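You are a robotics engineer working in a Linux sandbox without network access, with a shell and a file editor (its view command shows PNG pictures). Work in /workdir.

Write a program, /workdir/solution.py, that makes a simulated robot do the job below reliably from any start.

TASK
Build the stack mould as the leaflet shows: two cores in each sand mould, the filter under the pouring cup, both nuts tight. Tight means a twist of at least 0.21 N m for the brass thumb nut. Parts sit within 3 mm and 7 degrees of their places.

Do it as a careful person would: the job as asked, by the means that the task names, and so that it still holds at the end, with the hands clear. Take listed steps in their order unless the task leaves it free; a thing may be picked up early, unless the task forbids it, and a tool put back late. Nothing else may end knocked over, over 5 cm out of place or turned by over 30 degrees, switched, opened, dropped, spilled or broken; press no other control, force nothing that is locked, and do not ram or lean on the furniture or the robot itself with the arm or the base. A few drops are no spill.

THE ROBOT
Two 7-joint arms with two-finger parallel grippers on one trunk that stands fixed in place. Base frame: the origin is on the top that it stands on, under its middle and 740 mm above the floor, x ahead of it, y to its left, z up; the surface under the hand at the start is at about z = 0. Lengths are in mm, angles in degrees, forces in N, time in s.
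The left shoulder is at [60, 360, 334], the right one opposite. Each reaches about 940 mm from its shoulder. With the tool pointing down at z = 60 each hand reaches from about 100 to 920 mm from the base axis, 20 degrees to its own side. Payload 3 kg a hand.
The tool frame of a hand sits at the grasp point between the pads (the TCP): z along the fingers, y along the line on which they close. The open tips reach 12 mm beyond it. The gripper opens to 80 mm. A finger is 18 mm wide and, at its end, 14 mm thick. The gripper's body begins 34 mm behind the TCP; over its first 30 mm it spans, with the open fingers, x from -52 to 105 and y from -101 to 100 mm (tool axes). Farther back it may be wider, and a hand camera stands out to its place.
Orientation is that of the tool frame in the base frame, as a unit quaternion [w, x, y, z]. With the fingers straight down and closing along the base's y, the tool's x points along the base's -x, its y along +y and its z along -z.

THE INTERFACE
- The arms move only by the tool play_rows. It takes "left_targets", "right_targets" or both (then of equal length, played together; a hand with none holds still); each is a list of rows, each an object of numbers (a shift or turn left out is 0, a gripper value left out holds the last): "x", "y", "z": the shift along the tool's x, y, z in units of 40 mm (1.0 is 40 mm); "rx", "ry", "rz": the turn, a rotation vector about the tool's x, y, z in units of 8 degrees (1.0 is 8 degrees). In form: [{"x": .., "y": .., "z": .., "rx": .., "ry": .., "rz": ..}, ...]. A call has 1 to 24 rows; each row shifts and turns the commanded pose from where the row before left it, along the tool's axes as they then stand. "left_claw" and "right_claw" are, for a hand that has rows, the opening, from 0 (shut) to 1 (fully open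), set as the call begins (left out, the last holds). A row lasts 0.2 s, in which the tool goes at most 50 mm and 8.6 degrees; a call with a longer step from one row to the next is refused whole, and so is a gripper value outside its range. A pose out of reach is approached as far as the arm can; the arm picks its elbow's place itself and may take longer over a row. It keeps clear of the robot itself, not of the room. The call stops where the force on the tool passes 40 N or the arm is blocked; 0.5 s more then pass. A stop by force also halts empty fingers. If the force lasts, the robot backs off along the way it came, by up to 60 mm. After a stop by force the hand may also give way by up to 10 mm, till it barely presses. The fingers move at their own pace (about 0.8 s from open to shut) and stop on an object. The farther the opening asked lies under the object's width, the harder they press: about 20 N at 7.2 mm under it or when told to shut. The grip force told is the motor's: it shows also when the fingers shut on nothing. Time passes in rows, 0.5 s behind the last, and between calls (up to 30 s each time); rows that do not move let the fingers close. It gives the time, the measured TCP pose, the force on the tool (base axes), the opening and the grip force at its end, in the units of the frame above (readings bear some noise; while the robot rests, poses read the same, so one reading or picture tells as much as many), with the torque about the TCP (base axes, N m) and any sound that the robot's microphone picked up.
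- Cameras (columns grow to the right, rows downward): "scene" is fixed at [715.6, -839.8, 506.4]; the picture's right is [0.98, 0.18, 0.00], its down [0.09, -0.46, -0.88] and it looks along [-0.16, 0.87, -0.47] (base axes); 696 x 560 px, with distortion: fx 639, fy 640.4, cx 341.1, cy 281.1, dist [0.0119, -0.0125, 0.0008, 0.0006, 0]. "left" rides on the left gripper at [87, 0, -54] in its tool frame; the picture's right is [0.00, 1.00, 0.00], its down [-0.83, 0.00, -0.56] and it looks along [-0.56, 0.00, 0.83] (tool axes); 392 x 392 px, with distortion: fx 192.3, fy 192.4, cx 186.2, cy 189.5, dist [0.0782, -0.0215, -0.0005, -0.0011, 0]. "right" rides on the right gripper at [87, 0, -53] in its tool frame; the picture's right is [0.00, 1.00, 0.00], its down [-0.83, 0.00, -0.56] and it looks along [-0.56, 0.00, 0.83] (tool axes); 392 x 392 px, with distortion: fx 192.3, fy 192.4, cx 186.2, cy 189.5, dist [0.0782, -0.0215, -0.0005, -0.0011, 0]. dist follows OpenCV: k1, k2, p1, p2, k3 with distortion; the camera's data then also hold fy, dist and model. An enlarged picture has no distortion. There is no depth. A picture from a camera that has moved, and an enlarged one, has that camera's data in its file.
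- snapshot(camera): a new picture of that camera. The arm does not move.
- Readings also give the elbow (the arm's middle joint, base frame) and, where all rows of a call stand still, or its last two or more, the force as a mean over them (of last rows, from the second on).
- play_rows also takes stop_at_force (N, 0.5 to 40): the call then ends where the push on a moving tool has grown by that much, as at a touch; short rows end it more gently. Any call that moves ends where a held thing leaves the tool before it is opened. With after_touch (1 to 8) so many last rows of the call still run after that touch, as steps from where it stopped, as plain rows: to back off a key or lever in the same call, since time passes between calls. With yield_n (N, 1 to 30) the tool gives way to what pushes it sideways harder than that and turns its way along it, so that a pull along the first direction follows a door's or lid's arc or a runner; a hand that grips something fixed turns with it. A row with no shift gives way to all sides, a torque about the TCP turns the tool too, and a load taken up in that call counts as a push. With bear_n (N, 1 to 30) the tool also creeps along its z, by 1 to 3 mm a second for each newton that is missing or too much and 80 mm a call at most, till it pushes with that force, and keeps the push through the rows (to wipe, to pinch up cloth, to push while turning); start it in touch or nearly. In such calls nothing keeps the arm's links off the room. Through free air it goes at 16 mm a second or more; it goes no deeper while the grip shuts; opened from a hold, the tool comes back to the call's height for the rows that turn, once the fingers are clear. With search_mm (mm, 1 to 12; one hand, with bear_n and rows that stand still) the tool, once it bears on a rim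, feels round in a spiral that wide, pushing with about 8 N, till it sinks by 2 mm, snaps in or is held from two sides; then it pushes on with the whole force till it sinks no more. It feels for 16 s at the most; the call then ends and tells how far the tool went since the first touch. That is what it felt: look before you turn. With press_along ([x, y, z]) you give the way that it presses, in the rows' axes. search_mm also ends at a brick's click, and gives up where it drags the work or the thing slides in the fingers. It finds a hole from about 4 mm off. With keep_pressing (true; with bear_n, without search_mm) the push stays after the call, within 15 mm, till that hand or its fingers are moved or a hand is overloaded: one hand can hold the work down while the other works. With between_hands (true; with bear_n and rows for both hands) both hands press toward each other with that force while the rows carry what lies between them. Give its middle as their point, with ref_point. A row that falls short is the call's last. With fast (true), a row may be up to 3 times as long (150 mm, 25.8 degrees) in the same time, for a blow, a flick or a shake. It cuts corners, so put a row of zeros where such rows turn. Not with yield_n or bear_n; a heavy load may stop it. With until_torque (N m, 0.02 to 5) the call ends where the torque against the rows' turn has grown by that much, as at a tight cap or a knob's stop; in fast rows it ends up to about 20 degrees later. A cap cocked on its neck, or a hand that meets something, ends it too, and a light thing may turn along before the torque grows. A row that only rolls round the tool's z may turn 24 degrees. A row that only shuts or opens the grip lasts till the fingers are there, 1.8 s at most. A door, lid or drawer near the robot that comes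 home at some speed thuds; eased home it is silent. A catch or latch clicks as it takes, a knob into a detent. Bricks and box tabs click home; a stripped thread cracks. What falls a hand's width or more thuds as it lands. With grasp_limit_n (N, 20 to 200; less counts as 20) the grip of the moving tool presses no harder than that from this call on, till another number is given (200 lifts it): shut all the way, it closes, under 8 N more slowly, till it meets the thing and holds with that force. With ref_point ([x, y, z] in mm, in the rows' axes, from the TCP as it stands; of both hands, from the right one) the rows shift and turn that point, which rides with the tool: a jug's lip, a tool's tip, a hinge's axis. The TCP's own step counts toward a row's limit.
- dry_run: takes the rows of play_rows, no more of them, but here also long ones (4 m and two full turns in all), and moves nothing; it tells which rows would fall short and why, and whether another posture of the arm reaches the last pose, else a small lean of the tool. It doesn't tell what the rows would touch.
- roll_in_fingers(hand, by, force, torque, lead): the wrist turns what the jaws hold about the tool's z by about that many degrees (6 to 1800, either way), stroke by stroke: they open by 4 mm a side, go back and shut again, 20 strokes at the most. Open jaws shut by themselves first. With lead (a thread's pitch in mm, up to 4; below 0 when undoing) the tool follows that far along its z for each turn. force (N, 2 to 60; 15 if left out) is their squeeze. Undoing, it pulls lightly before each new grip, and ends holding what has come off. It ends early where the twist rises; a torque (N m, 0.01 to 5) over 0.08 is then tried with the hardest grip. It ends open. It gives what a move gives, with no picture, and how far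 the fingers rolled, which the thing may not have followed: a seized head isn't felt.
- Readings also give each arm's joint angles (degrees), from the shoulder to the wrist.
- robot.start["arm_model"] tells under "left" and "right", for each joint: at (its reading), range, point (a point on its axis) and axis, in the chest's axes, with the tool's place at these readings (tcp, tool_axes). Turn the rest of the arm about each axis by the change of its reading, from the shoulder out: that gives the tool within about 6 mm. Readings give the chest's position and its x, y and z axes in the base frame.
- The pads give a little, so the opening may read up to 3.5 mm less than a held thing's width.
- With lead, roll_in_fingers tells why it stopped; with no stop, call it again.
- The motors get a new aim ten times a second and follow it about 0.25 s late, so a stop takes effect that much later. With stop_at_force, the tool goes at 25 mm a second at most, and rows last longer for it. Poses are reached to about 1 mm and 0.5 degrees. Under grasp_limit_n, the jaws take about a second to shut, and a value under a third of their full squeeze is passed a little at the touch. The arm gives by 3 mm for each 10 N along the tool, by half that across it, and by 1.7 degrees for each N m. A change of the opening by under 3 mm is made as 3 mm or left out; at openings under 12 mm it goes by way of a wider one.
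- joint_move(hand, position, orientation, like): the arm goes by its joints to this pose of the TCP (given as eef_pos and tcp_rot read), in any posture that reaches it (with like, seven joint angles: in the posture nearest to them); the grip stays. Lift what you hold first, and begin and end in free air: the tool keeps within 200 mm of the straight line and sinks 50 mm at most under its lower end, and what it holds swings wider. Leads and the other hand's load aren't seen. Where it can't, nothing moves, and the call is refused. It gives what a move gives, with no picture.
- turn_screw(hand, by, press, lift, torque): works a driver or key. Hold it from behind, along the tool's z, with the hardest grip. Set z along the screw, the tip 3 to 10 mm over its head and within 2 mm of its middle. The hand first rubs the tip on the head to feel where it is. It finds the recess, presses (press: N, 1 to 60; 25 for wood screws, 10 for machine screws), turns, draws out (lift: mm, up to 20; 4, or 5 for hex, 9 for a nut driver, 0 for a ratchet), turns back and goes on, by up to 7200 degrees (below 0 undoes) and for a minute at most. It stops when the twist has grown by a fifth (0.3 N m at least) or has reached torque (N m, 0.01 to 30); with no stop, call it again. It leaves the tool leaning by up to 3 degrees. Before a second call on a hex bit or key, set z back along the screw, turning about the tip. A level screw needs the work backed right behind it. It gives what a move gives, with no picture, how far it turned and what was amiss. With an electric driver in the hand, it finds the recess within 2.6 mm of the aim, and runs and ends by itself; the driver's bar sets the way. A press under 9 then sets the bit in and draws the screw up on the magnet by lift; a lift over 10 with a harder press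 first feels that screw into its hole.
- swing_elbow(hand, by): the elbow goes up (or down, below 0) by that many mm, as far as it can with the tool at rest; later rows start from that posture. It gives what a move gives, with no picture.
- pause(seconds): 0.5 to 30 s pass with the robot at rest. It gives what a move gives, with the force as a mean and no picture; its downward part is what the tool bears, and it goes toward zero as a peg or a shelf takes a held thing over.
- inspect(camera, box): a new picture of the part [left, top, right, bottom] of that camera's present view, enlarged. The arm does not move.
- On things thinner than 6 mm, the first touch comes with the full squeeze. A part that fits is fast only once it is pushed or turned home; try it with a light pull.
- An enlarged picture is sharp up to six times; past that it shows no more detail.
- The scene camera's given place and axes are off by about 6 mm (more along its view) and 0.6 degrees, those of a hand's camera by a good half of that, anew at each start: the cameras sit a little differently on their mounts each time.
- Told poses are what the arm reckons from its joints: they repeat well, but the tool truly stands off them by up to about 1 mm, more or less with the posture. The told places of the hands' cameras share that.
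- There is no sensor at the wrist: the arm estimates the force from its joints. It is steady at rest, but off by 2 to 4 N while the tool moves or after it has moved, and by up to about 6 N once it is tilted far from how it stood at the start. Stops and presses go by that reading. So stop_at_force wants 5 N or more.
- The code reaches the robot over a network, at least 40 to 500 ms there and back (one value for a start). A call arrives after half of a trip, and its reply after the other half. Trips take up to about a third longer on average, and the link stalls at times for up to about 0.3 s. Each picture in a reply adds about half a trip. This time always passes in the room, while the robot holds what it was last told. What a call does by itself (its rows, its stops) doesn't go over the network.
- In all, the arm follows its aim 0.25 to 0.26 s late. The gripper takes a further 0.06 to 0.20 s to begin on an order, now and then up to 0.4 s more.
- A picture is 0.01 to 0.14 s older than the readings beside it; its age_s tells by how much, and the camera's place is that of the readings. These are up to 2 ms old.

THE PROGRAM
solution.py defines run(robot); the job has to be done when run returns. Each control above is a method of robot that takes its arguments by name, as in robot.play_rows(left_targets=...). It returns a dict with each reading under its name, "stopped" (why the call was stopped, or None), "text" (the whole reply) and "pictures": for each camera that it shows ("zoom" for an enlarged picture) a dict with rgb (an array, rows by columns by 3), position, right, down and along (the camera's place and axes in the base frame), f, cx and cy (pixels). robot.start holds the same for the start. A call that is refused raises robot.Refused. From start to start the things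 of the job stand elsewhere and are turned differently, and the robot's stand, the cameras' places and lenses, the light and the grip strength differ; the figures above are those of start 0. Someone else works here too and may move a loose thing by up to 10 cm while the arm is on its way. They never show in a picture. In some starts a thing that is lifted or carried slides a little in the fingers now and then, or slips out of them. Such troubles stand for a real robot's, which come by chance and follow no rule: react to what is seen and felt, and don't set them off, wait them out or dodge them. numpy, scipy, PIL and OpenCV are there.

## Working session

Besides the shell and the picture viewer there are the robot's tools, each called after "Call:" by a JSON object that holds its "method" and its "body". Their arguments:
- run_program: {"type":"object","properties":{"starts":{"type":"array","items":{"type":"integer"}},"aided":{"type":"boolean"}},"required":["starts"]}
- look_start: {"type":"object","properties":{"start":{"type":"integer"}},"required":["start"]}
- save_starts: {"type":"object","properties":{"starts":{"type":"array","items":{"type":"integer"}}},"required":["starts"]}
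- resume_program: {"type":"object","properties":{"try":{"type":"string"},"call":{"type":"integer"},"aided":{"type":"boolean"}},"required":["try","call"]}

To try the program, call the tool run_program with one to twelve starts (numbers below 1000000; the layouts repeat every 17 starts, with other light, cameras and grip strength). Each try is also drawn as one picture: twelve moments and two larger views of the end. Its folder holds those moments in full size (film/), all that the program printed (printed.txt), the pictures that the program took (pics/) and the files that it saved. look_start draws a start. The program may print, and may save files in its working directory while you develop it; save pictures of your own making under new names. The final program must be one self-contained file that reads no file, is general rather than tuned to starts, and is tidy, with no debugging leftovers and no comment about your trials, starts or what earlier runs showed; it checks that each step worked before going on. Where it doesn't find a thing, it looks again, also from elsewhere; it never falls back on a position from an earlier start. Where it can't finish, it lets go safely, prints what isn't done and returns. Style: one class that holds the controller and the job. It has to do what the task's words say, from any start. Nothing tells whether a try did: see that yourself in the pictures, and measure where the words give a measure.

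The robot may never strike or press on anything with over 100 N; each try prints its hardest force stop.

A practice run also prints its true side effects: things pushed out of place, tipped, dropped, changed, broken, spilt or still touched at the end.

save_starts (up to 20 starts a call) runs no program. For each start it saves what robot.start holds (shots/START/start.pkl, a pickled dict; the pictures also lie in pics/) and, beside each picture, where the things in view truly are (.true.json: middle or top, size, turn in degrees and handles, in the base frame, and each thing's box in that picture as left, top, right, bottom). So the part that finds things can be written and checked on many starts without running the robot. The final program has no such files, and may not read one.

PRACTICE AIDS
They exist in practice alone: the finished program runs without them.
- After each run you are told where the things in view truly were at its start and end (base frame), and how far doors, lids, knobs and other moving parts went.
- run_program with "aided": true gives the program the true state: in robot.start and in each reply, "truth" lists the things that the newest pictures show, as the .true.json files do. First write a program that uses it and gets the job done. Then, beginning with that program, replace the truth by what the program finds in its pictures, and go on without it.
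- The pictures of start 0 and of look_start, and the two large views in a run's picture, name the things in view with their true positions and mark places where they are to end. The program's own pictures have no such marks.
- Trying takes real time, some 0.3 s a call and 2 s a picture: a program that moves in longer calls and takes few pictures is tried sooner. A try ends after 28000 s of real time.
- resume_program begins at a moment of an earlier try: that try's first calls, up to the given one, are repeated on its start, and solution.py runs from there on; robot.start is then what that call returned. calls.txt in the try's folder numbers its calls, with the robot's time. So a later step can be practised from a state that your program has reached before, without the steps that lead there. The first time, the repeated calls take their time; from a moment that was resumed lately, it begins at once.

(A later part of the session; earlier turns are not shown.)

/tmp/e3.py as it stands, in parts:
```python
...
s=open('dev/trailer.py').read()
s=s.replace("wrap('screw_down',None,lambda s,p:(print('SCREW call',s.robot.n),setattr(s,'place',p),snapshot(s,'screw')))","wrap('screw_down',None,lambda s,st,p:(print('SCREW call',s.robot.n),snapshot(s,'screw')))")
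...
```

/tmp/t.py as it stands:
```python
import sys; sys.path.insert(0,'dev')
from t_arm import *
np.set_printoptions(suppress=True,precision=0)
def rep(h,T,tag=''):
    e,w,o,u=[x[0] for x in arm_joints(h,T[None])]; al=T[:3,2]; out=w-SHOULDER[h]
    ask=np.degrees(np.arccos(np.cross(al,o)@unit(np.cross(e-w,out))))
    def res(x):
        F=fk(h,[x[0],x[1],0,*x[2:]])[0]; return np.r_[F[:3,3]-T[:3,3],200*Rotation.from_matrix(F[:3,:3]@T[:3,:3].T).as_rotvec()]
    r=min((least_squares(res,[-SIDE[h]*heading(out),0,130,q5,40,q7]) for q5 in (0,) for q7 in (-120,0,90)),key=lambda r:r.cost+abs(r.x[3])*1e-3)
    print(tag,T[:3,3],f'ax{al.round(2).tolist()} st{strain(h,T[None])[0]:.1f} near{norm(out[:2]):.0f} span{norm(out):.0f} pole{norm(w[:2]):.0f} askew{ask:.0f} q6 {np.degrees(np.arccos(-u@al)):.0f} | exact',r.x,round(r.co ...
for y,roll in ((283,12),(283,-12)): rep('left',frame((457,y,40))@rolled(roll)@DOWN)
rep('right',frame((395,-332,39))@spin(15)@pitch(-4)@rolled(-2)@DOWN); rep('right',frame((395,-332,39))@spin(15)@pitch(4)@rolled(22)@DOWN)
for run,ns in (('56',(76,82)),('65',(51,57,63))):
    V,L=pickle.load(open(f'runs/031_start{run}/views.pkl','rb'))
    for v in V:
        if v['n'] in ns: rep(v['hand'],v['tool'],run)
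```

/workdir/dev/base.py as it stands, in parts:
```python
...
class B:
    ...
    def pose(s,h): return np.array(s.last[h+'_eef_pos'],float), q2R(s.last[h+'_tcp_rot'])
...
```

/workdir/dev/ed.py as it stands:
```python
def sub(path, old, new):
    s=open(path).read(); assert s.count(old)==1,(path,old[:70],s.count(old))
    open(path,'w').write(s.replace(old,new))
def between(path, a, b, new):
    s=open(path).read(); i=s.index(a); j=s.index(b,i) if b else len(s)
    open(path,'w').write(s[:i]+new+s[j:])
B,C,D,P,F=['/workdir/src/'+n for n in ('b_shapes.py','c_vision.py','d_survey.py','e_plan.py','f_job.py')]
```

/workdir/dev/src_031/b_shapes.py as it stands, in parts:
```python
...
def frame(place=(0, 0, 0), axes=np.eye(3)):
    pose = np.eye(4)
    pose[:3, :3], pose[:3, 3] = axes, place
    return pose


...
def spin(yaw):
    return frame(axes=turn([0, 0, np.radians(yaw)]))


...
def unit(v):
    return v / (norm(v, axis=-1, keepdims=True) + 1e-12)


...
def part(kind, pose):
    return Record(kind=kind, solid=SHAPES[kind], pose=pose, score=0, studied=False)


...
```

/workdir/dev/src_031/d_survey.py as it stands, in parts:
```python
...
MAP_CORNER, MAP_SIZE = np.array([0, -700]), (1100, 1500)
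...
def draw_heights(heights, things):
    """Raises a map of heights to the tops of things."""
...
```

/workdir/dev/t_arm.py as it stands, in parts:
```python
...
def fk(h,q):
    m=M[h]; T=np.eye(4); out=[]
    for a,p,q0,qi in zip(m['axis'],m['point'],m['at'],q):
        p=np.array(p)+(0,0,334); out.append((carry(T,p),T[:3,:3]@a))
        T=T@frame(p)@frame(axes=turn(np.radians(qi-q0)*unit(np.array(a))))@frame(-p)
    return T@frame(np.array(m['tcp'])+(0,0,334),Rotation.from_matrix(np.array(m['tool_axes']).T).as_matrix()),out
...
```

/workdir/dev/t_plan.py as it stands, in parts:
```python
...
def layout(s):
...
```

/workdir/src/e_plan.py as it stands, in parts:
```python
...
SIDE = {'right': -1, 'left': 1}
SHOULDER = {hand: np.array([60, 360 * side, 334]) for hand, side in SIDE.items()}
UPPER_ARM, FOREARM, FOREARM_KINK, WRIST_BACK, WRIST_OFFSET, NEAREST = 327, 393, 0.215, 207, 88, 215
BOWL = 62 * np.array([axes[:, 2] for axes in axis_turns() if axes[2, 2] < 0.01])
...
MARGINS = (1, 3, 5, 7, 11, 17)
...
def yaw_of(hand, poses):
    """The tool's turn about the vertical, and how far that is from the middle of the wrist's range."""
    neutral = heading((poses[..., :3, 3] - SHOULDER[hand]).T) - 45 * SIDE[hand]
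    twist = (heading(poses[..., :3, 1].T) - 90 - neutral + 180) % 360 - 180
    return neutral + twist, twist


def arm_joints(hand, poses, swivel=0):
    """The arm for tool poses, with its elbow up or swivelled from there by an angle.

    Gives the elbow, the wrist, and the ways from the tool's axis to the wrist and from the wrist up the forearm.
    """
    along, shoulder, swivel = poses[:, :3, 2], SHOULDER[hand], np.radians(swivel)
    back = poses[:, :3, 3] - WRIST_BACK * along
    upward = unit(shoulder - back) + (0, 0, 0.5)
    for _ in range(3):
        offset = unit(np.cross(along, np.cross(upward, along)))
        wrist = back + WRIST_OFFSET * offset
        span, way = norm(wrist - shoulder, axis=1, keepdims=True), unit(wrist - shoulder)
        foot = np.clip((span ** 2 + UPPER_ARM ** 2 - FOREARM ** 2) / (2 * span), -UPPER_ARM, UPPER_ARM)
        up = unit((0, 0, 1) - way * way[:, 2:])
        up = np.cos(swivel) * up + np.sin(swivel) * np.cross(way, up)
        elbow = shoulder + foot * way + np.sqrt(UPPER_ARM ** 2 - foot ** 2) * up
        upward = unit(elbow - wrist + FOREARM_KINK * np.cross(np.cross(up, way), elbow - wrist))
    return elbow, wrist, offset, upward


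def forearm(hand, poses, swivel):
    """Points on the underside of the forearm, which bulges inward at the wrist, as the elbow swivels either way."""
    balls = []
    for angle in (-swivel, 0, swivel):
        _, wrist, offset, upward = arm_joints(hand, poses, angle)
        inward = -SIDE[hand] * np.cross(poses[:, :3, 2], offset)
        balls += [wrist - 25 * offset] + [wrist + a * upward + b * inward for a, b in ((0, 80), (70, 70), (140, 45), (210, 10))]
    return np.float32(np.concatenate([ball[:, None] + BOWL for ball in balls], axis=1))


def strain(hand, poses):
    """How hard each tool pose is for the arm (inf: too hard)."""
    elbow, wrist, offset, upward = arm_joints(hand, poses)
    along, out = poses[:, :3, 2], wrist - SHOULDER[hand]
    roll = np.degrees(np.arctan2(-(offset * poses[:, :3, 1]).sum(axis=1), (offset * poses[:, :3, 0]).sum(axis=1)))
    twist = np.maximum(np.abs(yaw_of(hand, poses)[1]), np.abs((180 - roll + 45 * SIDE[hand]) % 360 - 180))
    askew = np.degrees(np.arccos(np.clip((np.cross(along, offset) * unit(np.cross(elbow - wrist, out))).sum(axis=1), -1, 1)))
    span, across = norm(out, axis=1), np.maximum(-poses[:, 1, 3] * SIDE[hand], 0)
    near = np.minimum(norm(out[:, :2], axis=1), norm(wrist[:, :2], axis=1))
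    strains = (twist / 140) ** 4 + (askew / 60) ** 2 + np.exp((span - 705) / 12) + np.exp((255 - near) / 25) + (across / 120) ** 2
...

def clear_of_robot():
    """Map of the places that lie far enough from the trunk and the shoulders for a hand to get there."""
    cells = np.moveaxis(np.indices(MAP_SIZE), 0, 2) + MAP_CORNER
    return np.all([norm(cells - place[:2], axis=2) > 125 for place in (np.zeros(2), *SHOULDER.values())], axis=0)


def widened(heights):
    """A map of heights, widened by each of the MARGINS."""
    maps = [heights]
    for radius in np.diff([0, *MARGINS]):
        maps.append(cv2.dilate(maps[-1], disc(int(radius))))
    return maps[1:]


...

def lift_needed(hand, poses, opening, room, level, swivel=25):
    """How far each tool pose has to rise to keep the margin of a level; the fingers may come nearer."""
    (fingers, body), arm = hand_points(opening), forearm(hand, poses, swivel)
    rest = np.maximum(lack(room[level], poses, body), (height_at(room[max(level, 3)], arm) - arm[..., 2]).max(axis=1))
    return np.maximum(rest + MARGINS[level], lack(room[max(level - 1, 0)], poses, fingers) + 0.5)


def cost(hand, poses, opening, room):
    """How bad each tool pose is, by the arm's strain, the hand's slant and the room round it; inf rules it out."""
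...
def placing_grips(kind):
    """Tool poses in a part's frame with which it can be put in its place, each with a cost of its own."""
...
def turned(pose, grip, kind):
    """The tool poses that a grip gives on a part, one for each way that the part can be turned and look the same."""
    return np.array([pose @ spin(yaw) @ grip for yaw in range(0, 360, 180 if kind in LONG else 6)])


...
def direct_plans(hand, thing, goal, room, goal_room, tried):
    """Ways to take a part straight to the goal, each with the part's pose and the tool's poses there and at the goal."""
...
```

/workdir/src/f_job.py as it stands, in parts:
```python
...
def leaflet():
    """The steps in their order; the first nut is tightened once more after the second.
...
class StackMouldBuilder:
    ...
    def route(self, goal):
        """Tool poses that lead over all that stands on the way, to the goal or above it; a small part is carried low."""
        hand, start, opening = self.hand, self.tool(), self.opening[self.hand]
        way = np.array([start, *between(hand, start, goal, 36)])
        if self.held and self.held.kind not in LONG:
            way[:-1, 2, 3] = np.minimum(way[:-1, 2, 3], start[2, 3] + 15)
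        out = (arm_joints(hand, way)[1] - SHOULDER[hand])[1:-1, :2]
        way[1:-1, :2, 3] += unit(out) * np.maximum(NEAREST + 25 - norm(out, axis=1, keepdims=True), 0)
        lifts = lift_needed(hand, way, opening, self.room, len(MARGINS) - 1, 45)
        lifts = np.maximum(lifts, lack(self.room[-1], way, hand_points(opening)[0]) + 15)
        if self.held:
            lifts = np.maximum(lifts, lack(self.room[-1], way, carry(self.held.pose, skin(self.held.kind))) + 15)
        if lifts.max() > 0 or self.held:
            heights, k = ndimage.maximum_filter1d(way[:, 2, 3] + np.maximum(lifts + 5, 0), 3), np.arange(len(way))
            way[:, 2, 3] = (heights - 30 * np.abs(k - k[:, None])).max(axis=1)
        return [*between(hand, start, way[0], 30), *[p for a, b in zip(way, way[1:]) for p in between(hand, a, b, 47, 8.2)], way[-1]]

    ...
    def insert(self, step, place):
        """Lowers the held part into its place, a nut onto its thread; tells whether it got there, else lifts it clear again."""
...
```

```bash
cd /workdir; cat > /tmp/e4.py <<'E'
exec(open('dev/ed.py').read())
between(P,'def arm_joints','def clear_of_robot','''def arm_joints(hand, poses, swivel=0):
    """For tool poses, with the elbow up or swivelled from there: the elbow, the wrist, and the way from the tool's axis to the wrist."""
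    along, shoulder, swivel = poses[:, :3, 2], SHOULDER[hand], np.radians(swivel)
    back, elbow = poses[:, :3, 3] - WRIST_BACK * along, shoulder + (0, 0, 200)
    wrist = back
    for _ in range(3):
        offset = unit(np.cross(along, np.cross(elbow - wrist, along)))
        wrist = back + WRIST_OFFSET * offset
        span, way = norm(wrist - shoulder, axis=1, keepdims=True), unit(wrist - shoulder)
        foot = np.clip((span ** 2 + UPPER_ARM ** 2 - FOREARM ** 2) / (2 * span), -UPPER_ARM, UPPER_ARM)
        up = unit((0, 0, 1) - way * way[:, 2:])
        elbow = shoulder + foot * way + np.sqrt(UPPER_ARM ** 2 - foot ** 2) * (np.cos(swivel) * up + np.sin(swivel) * np.cross(way, up))
    return elbow, wrist, offset


def forearm(hand, poses, swivel):
    """Points on the underside of the forearm, which bulges inward at the wrist, as the elbow swivels either way."""
    balls = []
    for angle in (-swivel, 0, swivel):
        elbow, wrist, offset = arm_joints(hand, poses, angle)
        upward, inward = unit(elbow - wrist), -SIDE[hand] * np.cross(poses[:, :3, 2], offset)
        balls += [wrist - 25 * offset] + [wrist + a * upward + b * inward for a, b in ((0, 80), (70, 70), (140, 40), (210, 0))]
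    return np.float32(np.concatenate([ball[:, None] + BOWL for ball in balls], axis=1))


def strain(hand, poses):
    """How hard each tool pose is for the arm (inf: too hard)."""
    elbow, wrist, offset = arm_joints(hand, poses)
    along, out = poses[:, :3, 2], wrist - SHOULDER[hand]
    roll = np.degrees(np.arctan2(-(offset * poses[:, :3, 1]).sum(axis=1), (offset * poses[:, :3, 0]).sum(axis=1)))
    twist = np.maximum(np.abs(yaw_of(hand, poses)[1]), np.abs((180 - roll + 45 * SIDE[hand]) % 360 - 180))
    askew = np.degrees(np.arccos(np.clip((np.cross(along, offset) * unit(np.cross(elbow - wrist, out))).sum(axis=1), -1, 1)))
    span, across = norm(out, axis=1), np.maximum(-poses[:, 1, 3] * SIDE[hand], 0)
    near = np.minimum(norm(out[:, :2], axis=1), norm(wrist[:, :2], axis=1) + 60)
    strains = (twist / 140) ** 4 + (askew / 60) ** 2 + np.exp((span - 705) / 12) + np.exp((255 - near) / 25) + (across / 120) ** 2
    return np.where((twist > 150) | (askew > 85) | (span > 714) | (near < NEAREST) | (across > 250), np.inf, strains)


''')
sub(P,"UPPER_ARM, FOREARM, FOREARM_KINK, WRIST_BACK, WRIST_OFFSET, NEAREST = 327, 393, 0.215, 207, 88, 215","UPPER_ARM, FOREARM, WRIST_BACK, WRIST_OFFSET, NEAREST = 327, 393, 207, 88, 215")
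sub(P,"swivel=25","swivel=12")
sub(F,"len(MARGINS) - 1, 45)","len(MARGINS) - 1, 35)")
E
python /tmp/e4.py; sed -i 's/e,w,o,u=/e,w,o=/' dev/t_arm.py; sed -i 's/e,w,o,u=/e,w,o=/; s/ q6 {np.degrees(np.arccos(-u@al)):.0f}//' /tmp/t.py; python /tmp/t.py; python dev/t_arm.py | head -7; grep -E "STEP|Trying" runs/031_start52/printed.txt | cut -c1-100 | uniq | sed -n '8,40p'; grep -E "^     mould" runs/031_start52/printed.txt | head -4
```

```text
 [457. 283.  40.] ax[0.0, 0.21, -0.98] st0.3 near332 span342 pole480 askew24 | exact [ 10.  17. 149. -38.  19.  47.] 0.0
 [457. 283.  40.] ax[0.0, -0.21, -0.98] st0.4 near318 span330 pole479 askew30 | exact [ 15.  17. 150.  52.  15. -36.] 0.0
 [ 395. -332.   39.] ax[0.08, -0.02, -1.0] st2.4 near233 span252 pole452 askew6 | exact [ 13.  14. 166.  28.  -4. -30.] 0.0
 [ 395. -332.   39.] ax[-0.16, 0.35, -0.92] st0.5 near295 span304 pole508 askew34 | exact [  2.  13. 156.  48.  28. -58.] 0.0
56 [ 210. -129.  126.] ax[-0.08, 0.04, -1.0] stinf near192 span192 pole264 askew8 | exact [ 57. -20. 178.  13.  24.  69.] 0.0
56 [229. -90. 131.] ax[0.57, 0.42, -0.71] stinf near201 span201 pole272 askew123 | exact [ -86.  -47.  238. -113.  -40.  166.] 0.0
65 [250. -44. 133.] ax[-0.08, 0.03, -1.0] st1.0 near284 span284 pole243 askew8 | exact [ 59.  -6. 161.  11.  25.  73.] 0.0
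65 [202. -19. 134.] ax[0.07, 0.05, -1.0] st1.2 near267 span267 pole196 askew5 | exact [ 67.  -7. 164.  -8.  18. 218.] 0.0
65 [ 132. -177.   90.] ax[0.56, -0.43, -0.71] stinf near213 span216 pole154 askew36 | exact [ 92.  -4. 172. -43.  53. -12.] 0.0
right 1311
[[   0.     0.3    0.     5.    40.9 -198.7    0.2]
 [   0.3    0.4    0.8    5.8   45.1 -189.1    0.7]
 [  10.2    2.7   31.4   49.4  112.1  -46.3    1. ]
 [  41.5   12.4   86.2  101.1  160.    82.6    1. ]
 [  70.9   23.1  101.2  107.9  168.5  101.6    1. ]
 [ 112.    69.6  109.2  109.9  171.5  109.3    1. ]]
STEP 3 core 37 call 404 t 686 real 1002
Trying again: the core is not in the fingers
STEP 3 core 37 call 547 t 927 real 1317
Trying again: the core is not in the fingers
STEP 3 core 37 call 630 t 1062 real 1499
STEP 4 mould 0 call 653 t 1111 real 1553
Trying again: the mould is not in the fingers
STEP 4 mould 0 call 759 t 1290 real 1790
STEP 5 core -37 call 789 t 1351 real 1858
STEP 6 core 37 call 810 t 1387 real 1901
STEP 6 core 37 call 826 t 1429 real 1964
STEP 6 core 37 call 851 t 1470 real 2027
STEP 7 mould 0 call 872 t 1507 real 2072
Trying again: the mould is not in the fingers
STEP 7 mould 0 call 1018 t 1722 real 2351
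Trying again: the mould is not in the fingers
STEP 7 mould 0 call 1116 t 1879 real 2538
STEP 7 mould 0 call 1143 t 1922 real 2588
STEP 8 core -37 call 1173 t 1965 real 2643
Trying again: no core is found that can be gripped
Trying again: row 1 steps farther than a row can; nothing moved
     mould [ 123.9 -151.3   23.5] yaw 168.4 lean 3.5 s0.77
     mould [599.1 225.   27.2] yaw 134.9 lean 1.5 s0.68
     mould [309.7 -11.8  25.7] yaw 130.1 lean 0.5 s0.66
     mould [ 266.  -109.1   27.8] yaw 134.8 lean 1.1 s0.65
```

```bash
cd /workdir; cat > /tmp/t.py <<'E'
import sys; sys.path.insert(0,'dev')
from t_arm import *
room=widened(draw_heights(np.zeros(MAP_SIZE,np.float32),[part('base',frame((453.2,99.4,0))@spin(113.4))]))
for pos,q in (((617,30.1,49.5),[48,58,-5,-46]),((610.9,36.7,81.7),[53,55,-11,-49])):
    r=least_squares(lambda x:fk('right',[*q[:3],*x,q[3]])[0][:3,3]-pos,[100,0,40]); T,J=fk('right',[*q[:3],*r.x,q[3]])
    print([lift_needed('right',T[None],80,room,l).round() for l in (1,2,3,4,5)],lift_needed('right',T[None],80,room,5,35).round())
E
python /tmp/t.py; cat > /tmp/t2.py <<'E'
import sys
a=sys.argv; sys.argv=['x']; __name__='x'
exec(open('/workdir/dev/t_plan.py').read())
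past,bench,F=layout(3); base=F[0]; L=leaflet()
for n in (17,18):
    step=L[n]; done=[base]+[part(t.kind,base.pose@frame((t.x,0,t.z))) for t in L[:n]]
    goal=base.pose@frame((step.x,0,step.z)); room=widened(draw_heights(bench,done))
    t=part('nut',frame((520,260,10))); g=placing_grips('nut')[0][0]
    for h in SIDE: print(step.kind,step.x,h,cost(h,turned(t.pose,g,'nut'),42,room).min(),cost(h,turned(goal,g,'nut'),42,room).min(),len(list(direct_plans(h,t,goal,room,room,[]))))
print([(k+1,s.kind,s.x) for k,s in enumerate(L)][15:])
E
python /tmp/t2.py; f=runs/031_start52/printed.txt; for n in $(grep -n "Trying.*not in the fingers" $f | cut -d: -f1); do sed -n "$((n-4)),$((n-1))p" $f | sed 's/ M\[[^]]*\]//; s/ q\[[^]]*\]//; s/  */ /g; s/\[ /[/g' | cut -c1-170; done
```

```text
[array([56.], dtype=float32), array([58.], dtype=float32), array([60.], dtype=float32), array([64.], dtype=float32), array([70.], dtype=float32)] [89.]
[array([24.], dtype=float32), array([26.], dtype=float32), array([28.], dtype=float32), array([32.], dtype=float32), array([47.], dtype=float32)] [57.]
nut -75 right inf 0.7570765645215622 0
nut -75 left 0.7119200082267533 0.7059968304292937 2
nut 75 right inf 1.0788719807351812 0
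nut 75 left 0.7119200082267533 0.7369474223941876 2
[(16, 'collar', -75), (17, 'collar', 75), (18, 'nut', -75), (19, 'nut', 75), (20, 'nut', -75), (21, 'cup', 0)]
 confirm v107 True core [450. -221.2 27. ] yaw 0.1 lean 0.0 s0.55 moved [-0.1 -0. -0. ] sup [0.64 0.64] | true [449.0, -221.0, 22.0] -26.0 0
 #321 t562 r n2 [451.4 -221.6 54.7] e[0.2 -0.3 0.3] r0.3 F[-1. -3. 0.] w26.9 g0.1 sag1 
 #322 t564 r n4 [451.6 -221. 44.2] e[0.4 0.3 -0.2] r0.3 F[0. -1. 1.] w26.9 g0.1 sag0 
 !play: the core is not in the fingers
 #411 t707 r n2 [447.7 -225.1 53.7] e[-0.7 -0.7 -0.1] r0.2 F[1. -2. -0.] w26.9 g0.1 sag5 
 #412 t708 r n4 [448.4 -224.3 43.5] e[0. 0.1 -0.4] r0.1 F[0. -2. 0.] w26.9 g0.0 sag4 
 #413 t710 r n1 [448.4 -225. 44.9] e[0. -0.7 1.4] r0.1 F[-1. -4. 9.] w12.9 g8.0 sag4 
 !play: the core is not in the fingers
 confirm v204 True core [450.2 -221.7 26.8] yaw 0.4 lean 1.9 s0.50 moved [-0. -0.4 0.4] sup [0.63 0.57] | true [449.0, -221.0, 22.0] -39.0 0
 #554 t950 r n2 [451.5 -223.5 54.4] e[0. -0.3 -0. ] r0.1 F[-0. -2. 0.] w26.9 g0.1 sag27 
 #555 t952 r n4 [451.7 -223.5 44.4] e[0.2 -0.3 0.1] r0.1 F[-0. -3. -0.] w26.9 g0.1 sag28 
 !play: the core is not in the fingers
 confirm v249 True mould [266.4 -108.9 29. ] yaw 135.0 lean 0.8 s0.73 moved [0.1 0.2 0. ] sup [0.73 0.72] | true [265.0, -110.0, 24.0] 135.0 0
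 #664 t1132 r n3 [273.4 -113.4 60.8] e[0.3 -0. 0.1] r0.5 F[-0. -1. 1.] w67.1 g0.1 sag-0 
 #665 t1134 r n6 [273.6 -113.3 44.8] e[0.5 0.1 0.3] r0.5 F[0. -2. 0.] w67.1 g0.1 sag0 
 !play: the mould is not in the fingers
 #887 t1528 r n2 [238.7 -82.9 60.3] e[0.7 0.6 0.4] r0.1 F[1. -1. -0.] w25.0 g0.0 sag2 
 #888 t1529 r n3 [238.1 -83.6 50.9] e[0.1 -0.1 -0.5] r0.2 F[0. -0. 1.] w25.0 g0.0 sag2 
 #889 t1531 r n1 [238.2 -83.5 51. ] e[0.1 0.1 0.1] r0.1 F[1. 0. 1.] w9.4 g36.7 sag2 
 !play: the mould is not in the fingers
 confirm v377 True mould [257. -116.9 29. ] yaw 130.5 lean 0.4 s0.70 moved [-0.1 -0.1 0.3] sup [0.72 0.72] | true [256.0, -117.0, 24.0] 131.0 0
 #1029 t1746 r n3 [264.1 -122. 62.5] e[0.6 -0.1 0.4] r0.2 F[0. -2. 2.] w67.9 g0.0 sag0 
 #1030 t1748 r n7 [263.2 -121.4 44.7] e[-0.3 0.5 0.2] r0.2 F[1. -1. 0.] w67.9 g0.1 sag0 
 !play: the mould is not in the fingers
```

```bash
cd /workdir; cat > dev/t_cal.py <<'E'
import re,glob,sys,numpy as np
np.set_printoptions(suppress=True,precision=1)
for d in sorted(glob.glob(f'/workdir/runs/{sys.argv[1]}_*')):
    L=open(d+'/printed.txt').read().splitlines(); h='r'; E={'l':[],'r':[]}; cal=[]
    for l in L:
        m=re.match(r' +#\d+ t\d+ (\w) ',l)
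        if m: h=m.group(1)
        if 'calib ' in l: cal.append(re.sub(' +',' ',l).replace('[ ','[')[7:].split('] [0')[0])
        m=re.search(r'confirm v\d+ True (mould|cover|plate) \[([^]]*)\].*true \[([^]]*)\]',l)
        if m: E[h].append(np.array(m.group(2).split(),float)-np.array(m.group(3).split(','),float))
    print(d[-2:],{k:np.median(v,axis=0).round(1).tolist() for k,v in E.items() if v},' | '.join(cal)[:150])
E
python dev/t_cal.py 031; cat src/c_vision.py
```

```text
51 {'l': [-0.4, 0.3, 0.0], 'r': [-0.2, 0.6, 0.2]} left [0.16 0.25 -3.43 | right [-0.86 -0.55 8.25
52 {'l': [-0.2, -0.4, 0.2], 'r': [1.1, 0.1, 5.0]} left [-1.15 0.22 -2.16] [-0.33 0.18 -0.22 | right [-4.89 -0.48 1.57
53 {'l': [-0.7, -0.4, 0.1], 'r': [0.3, 0.2, 1.0]} left [-0.87 0.09 1.36] [-0.08 -0.07 0.5  | right [-2.94 -0.78 6.52
56 {} right [-0.11 -1.51 -5.14] [-0.2 0.17 -0.21
59 {'l': [0.1, -0.2, 0.0], 'r': [0.2, -0.0, 0.1]} left [1.09 3.14 -2.47] [-0.09 0.09 0.05 | left [0.93 2.96 -2.69] [-0.2 0.23 0.14 | right [-3.98 1.03 -1.61
60 {'l': [-0.1, 0.1, 0.0]} left [1.36 -5.25 -2.94] [-0.04 -0.02 -0.17 | right [5.46 1.56 -2.48
61 {'l': [0.8, 0.1, 0.0], 'r': [0.4, 0.8, 0.0]} left [-0.74 1.57 0.3 ] [-0.26 -0.02 0.52 | right [0.95 -1.05 -1.28
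62 {'l': [-0.1, -0.1, -0.4], 'r': [-0.1, -0.7, -0.7]} left [0.75 -0.65 1.03 | right [-0.9 -2.66 -0.42
64 {'l': [0.6, -0.4, 0.0]} left [2.54 -0.58 -0.82] [-0.03 0. 0.17 | right [-1.47 -1.32 -3.47] [-0.17 0.39 -0.04
65 {} left [0.86 3.54 -3.65] [-0.13 -0.09 -0.  | right [-0.92 -3.43 3.35
66 {'l': [0.1, -0.4, -0.1], 'r': [-0.1, -1.5, 0.9]} left [-1. 0.64 -2.94 | right [2.44 0.79 0.2 
67 {'l': [-0.5, 0.2, 0.3], 'r': [-0.1, 0.1, 0.1]} left [0.02 1.49 -4. ] [-0.1 0.08 0.06 | right [2.58 0.23 0.47

# ---------------------------------------------------------------------------------------------- vision

def told_camera(picture):
    axes = Rotation.from_matrix(np.c_[picture['right'], picture['down'], picture['along']])
    return frame(picture['position'], axes.as_matrix())


def camera_of(view):
    """Where the camera stood for a view: as told, with the correction found for its mount."""
    return view.tool @ view.correction @ view.mount


def project(view, points):
    local = carry(inv(camera_of(view)), points)
    depth = np.maximum(local[..., 2:], 1)
    return view.f * local[..., :2] / depth + view.centre, depth[..., 0]


def sample(image, pixels):
    return cv2.remap(image, np.float32(pixels), None, cv2.INTER_LINEAR, borderMode=cv2.BORDER_REPLICATE)


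def find_edges(thing, view, others, span):
    """Looks for picture edges up to span mm to either side of each visible contour point of a thing."""
    eye = camera_of(view)[:3, 3]
    local, ways = contours(thing.solid, carry(inv(thing.pose), eye))
    points = carry(thing.pose, local)
    pixels, depth = project(view, points)
    along = project(view, points + 0.5 * ways @ thing.pose[:3, :3].T)[0] - pixels
    keep = np.flatnonzero((np.abs(pixels - view.image.shape[0] / 2) < view.image.shape[0] / 2 - 4).all(axis=1)
                          & (depth > 30) & (norm(along, axis=1) > 0.12 * view.f / depth))
    keep = keep[unobstructed(points[keep], eye, [thing, view.gripper, *view.screens, *others])]
    if len(keep) < 4:
        return None
    pixels, along, scale = pixels[keep], unit(along[keep]), view.f / depth[keep]
    across = along @ [[0, 1], [-1, 0]]
    half = int(np.clip(span * np.median(scale), 3, 45)) + 2
    offsets = np.arange(-half, half + 1)
    line = pixels[:, None] + offsets[:, None] * across[:, None]
    profile = sum(sample(view.image, line + s * along[:, None]) for s in (-1.5, 0, 1.5)) / 3
    slope = norm(profile[:, 2:] - profile[:, :-2], axis=2)
    before, peak, after = slope[:, :-2], slope[:, 1:-1], slope[:, 2:]
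    strength = (peak > before) * (peak >= after) * peak ** 3 / (peak ** 3 + EDGE_CONTRAST ** 3)
    where = offsets[2:-2] + 0.5 * (after - before) / np.maximum(2 * peak - before - after, 1e-3).clip(min=np.abs(after - before))
    return Record(view=view, local=local[keep], pixels=pixels, across=across, scale=scale, where=where, strength=strength)


def fit(thing, views, slack, span, others=(), calibrate=False):
    """Moves a thing so that its contours meet the edges in the views; returns the share that do, per view.

    slack tells how far it may turn (degrees) and shift (mm) about and along the base's axes. With calibrate,
    the correction of the views' camera mount is found along with it.
    """
    slack = np.r_[np.radians(slack[:3]), slack[3:], np.array([0.01] * 3 + [5] * 3) * calibrate] + 1e-6
    moved, support = np.zeros(12), np.zeros(len(views))
    for width in [span / 3 ** k for k in range(3) if span / 3 ** k > 1.5] + [1.3]:
        edges = [find_edges(thing, view, others, 1.5 * width) for view in views]
        for blur in np.geomspace(0.7 * width, 0.2 * width, 5):
            pivot = middle(thing)
            matrix, vector = np.diag(slack ** -2), -moved / slack ** 2
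            for k, e in enumerate(edges):
                if e is None:
                    continue
                points, camera = carry(thing.pose, e.local), camera_of(e.view)
                pixels, depth = project(e.view, points)
                gaps = e.where - ((pixels - e.pixels) * e.across).sum(axis=1, keepdims=True)
                sigma = np.maximum(blur * e.scale, 0.7)
                pull = e.strength * np.exp(-0.5 * (gaps / sigma[:, None]) ** 2)
                total = pull.sum(axis=1)
                support[k] = np.mean(np.minimum(total, 1))
                inward = -((pixels - e.view.centre) * e.across).sum(axis=1)
                push = np.c_[e.view.f * e.across, inward] @ camera[:3, :3].T / depth[:, None]
                tool = e.view.tool
                jacobian = np.c_[np.cross(points - pivot, push), push,
                                 -np.cross(points - tool[:3, 3], push) @ tool[:3, :3], -push @ tool[:3, :3]]
                weight = 0.1 / (sigma ** 2 * (total + 0.15))
                matrix += (jacobian.T * (weight * total)) @ jacobian
                vector += jacobian.T @ (weight * (pull * gaps).sum(axis=1))
            step = np.linalg.solve(matrix, vector)
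            moved += step
            thing.pose = frame(pivot + step[3:6], turn(step[:3])) @ frame(-pivot) @ thing.pose
            if calibrate:
                views[0].correction[:] = frame(step[9:], turn(step[6:9])) @ views[0].correction
    return support
```

```bash
cd /workdir && ls && wc -l src/*
```

```text
dev
lay.py
m1.png
m2.png
pics
runs
shots
solution.py
src
start0
   17 src/a_head.py
  201 src/b_shapes.py
   87 src/c_vision.py
  312 src/d_survey.py
  262 src/e_plan.py
  727 src/f_job.py
 1606 total
```

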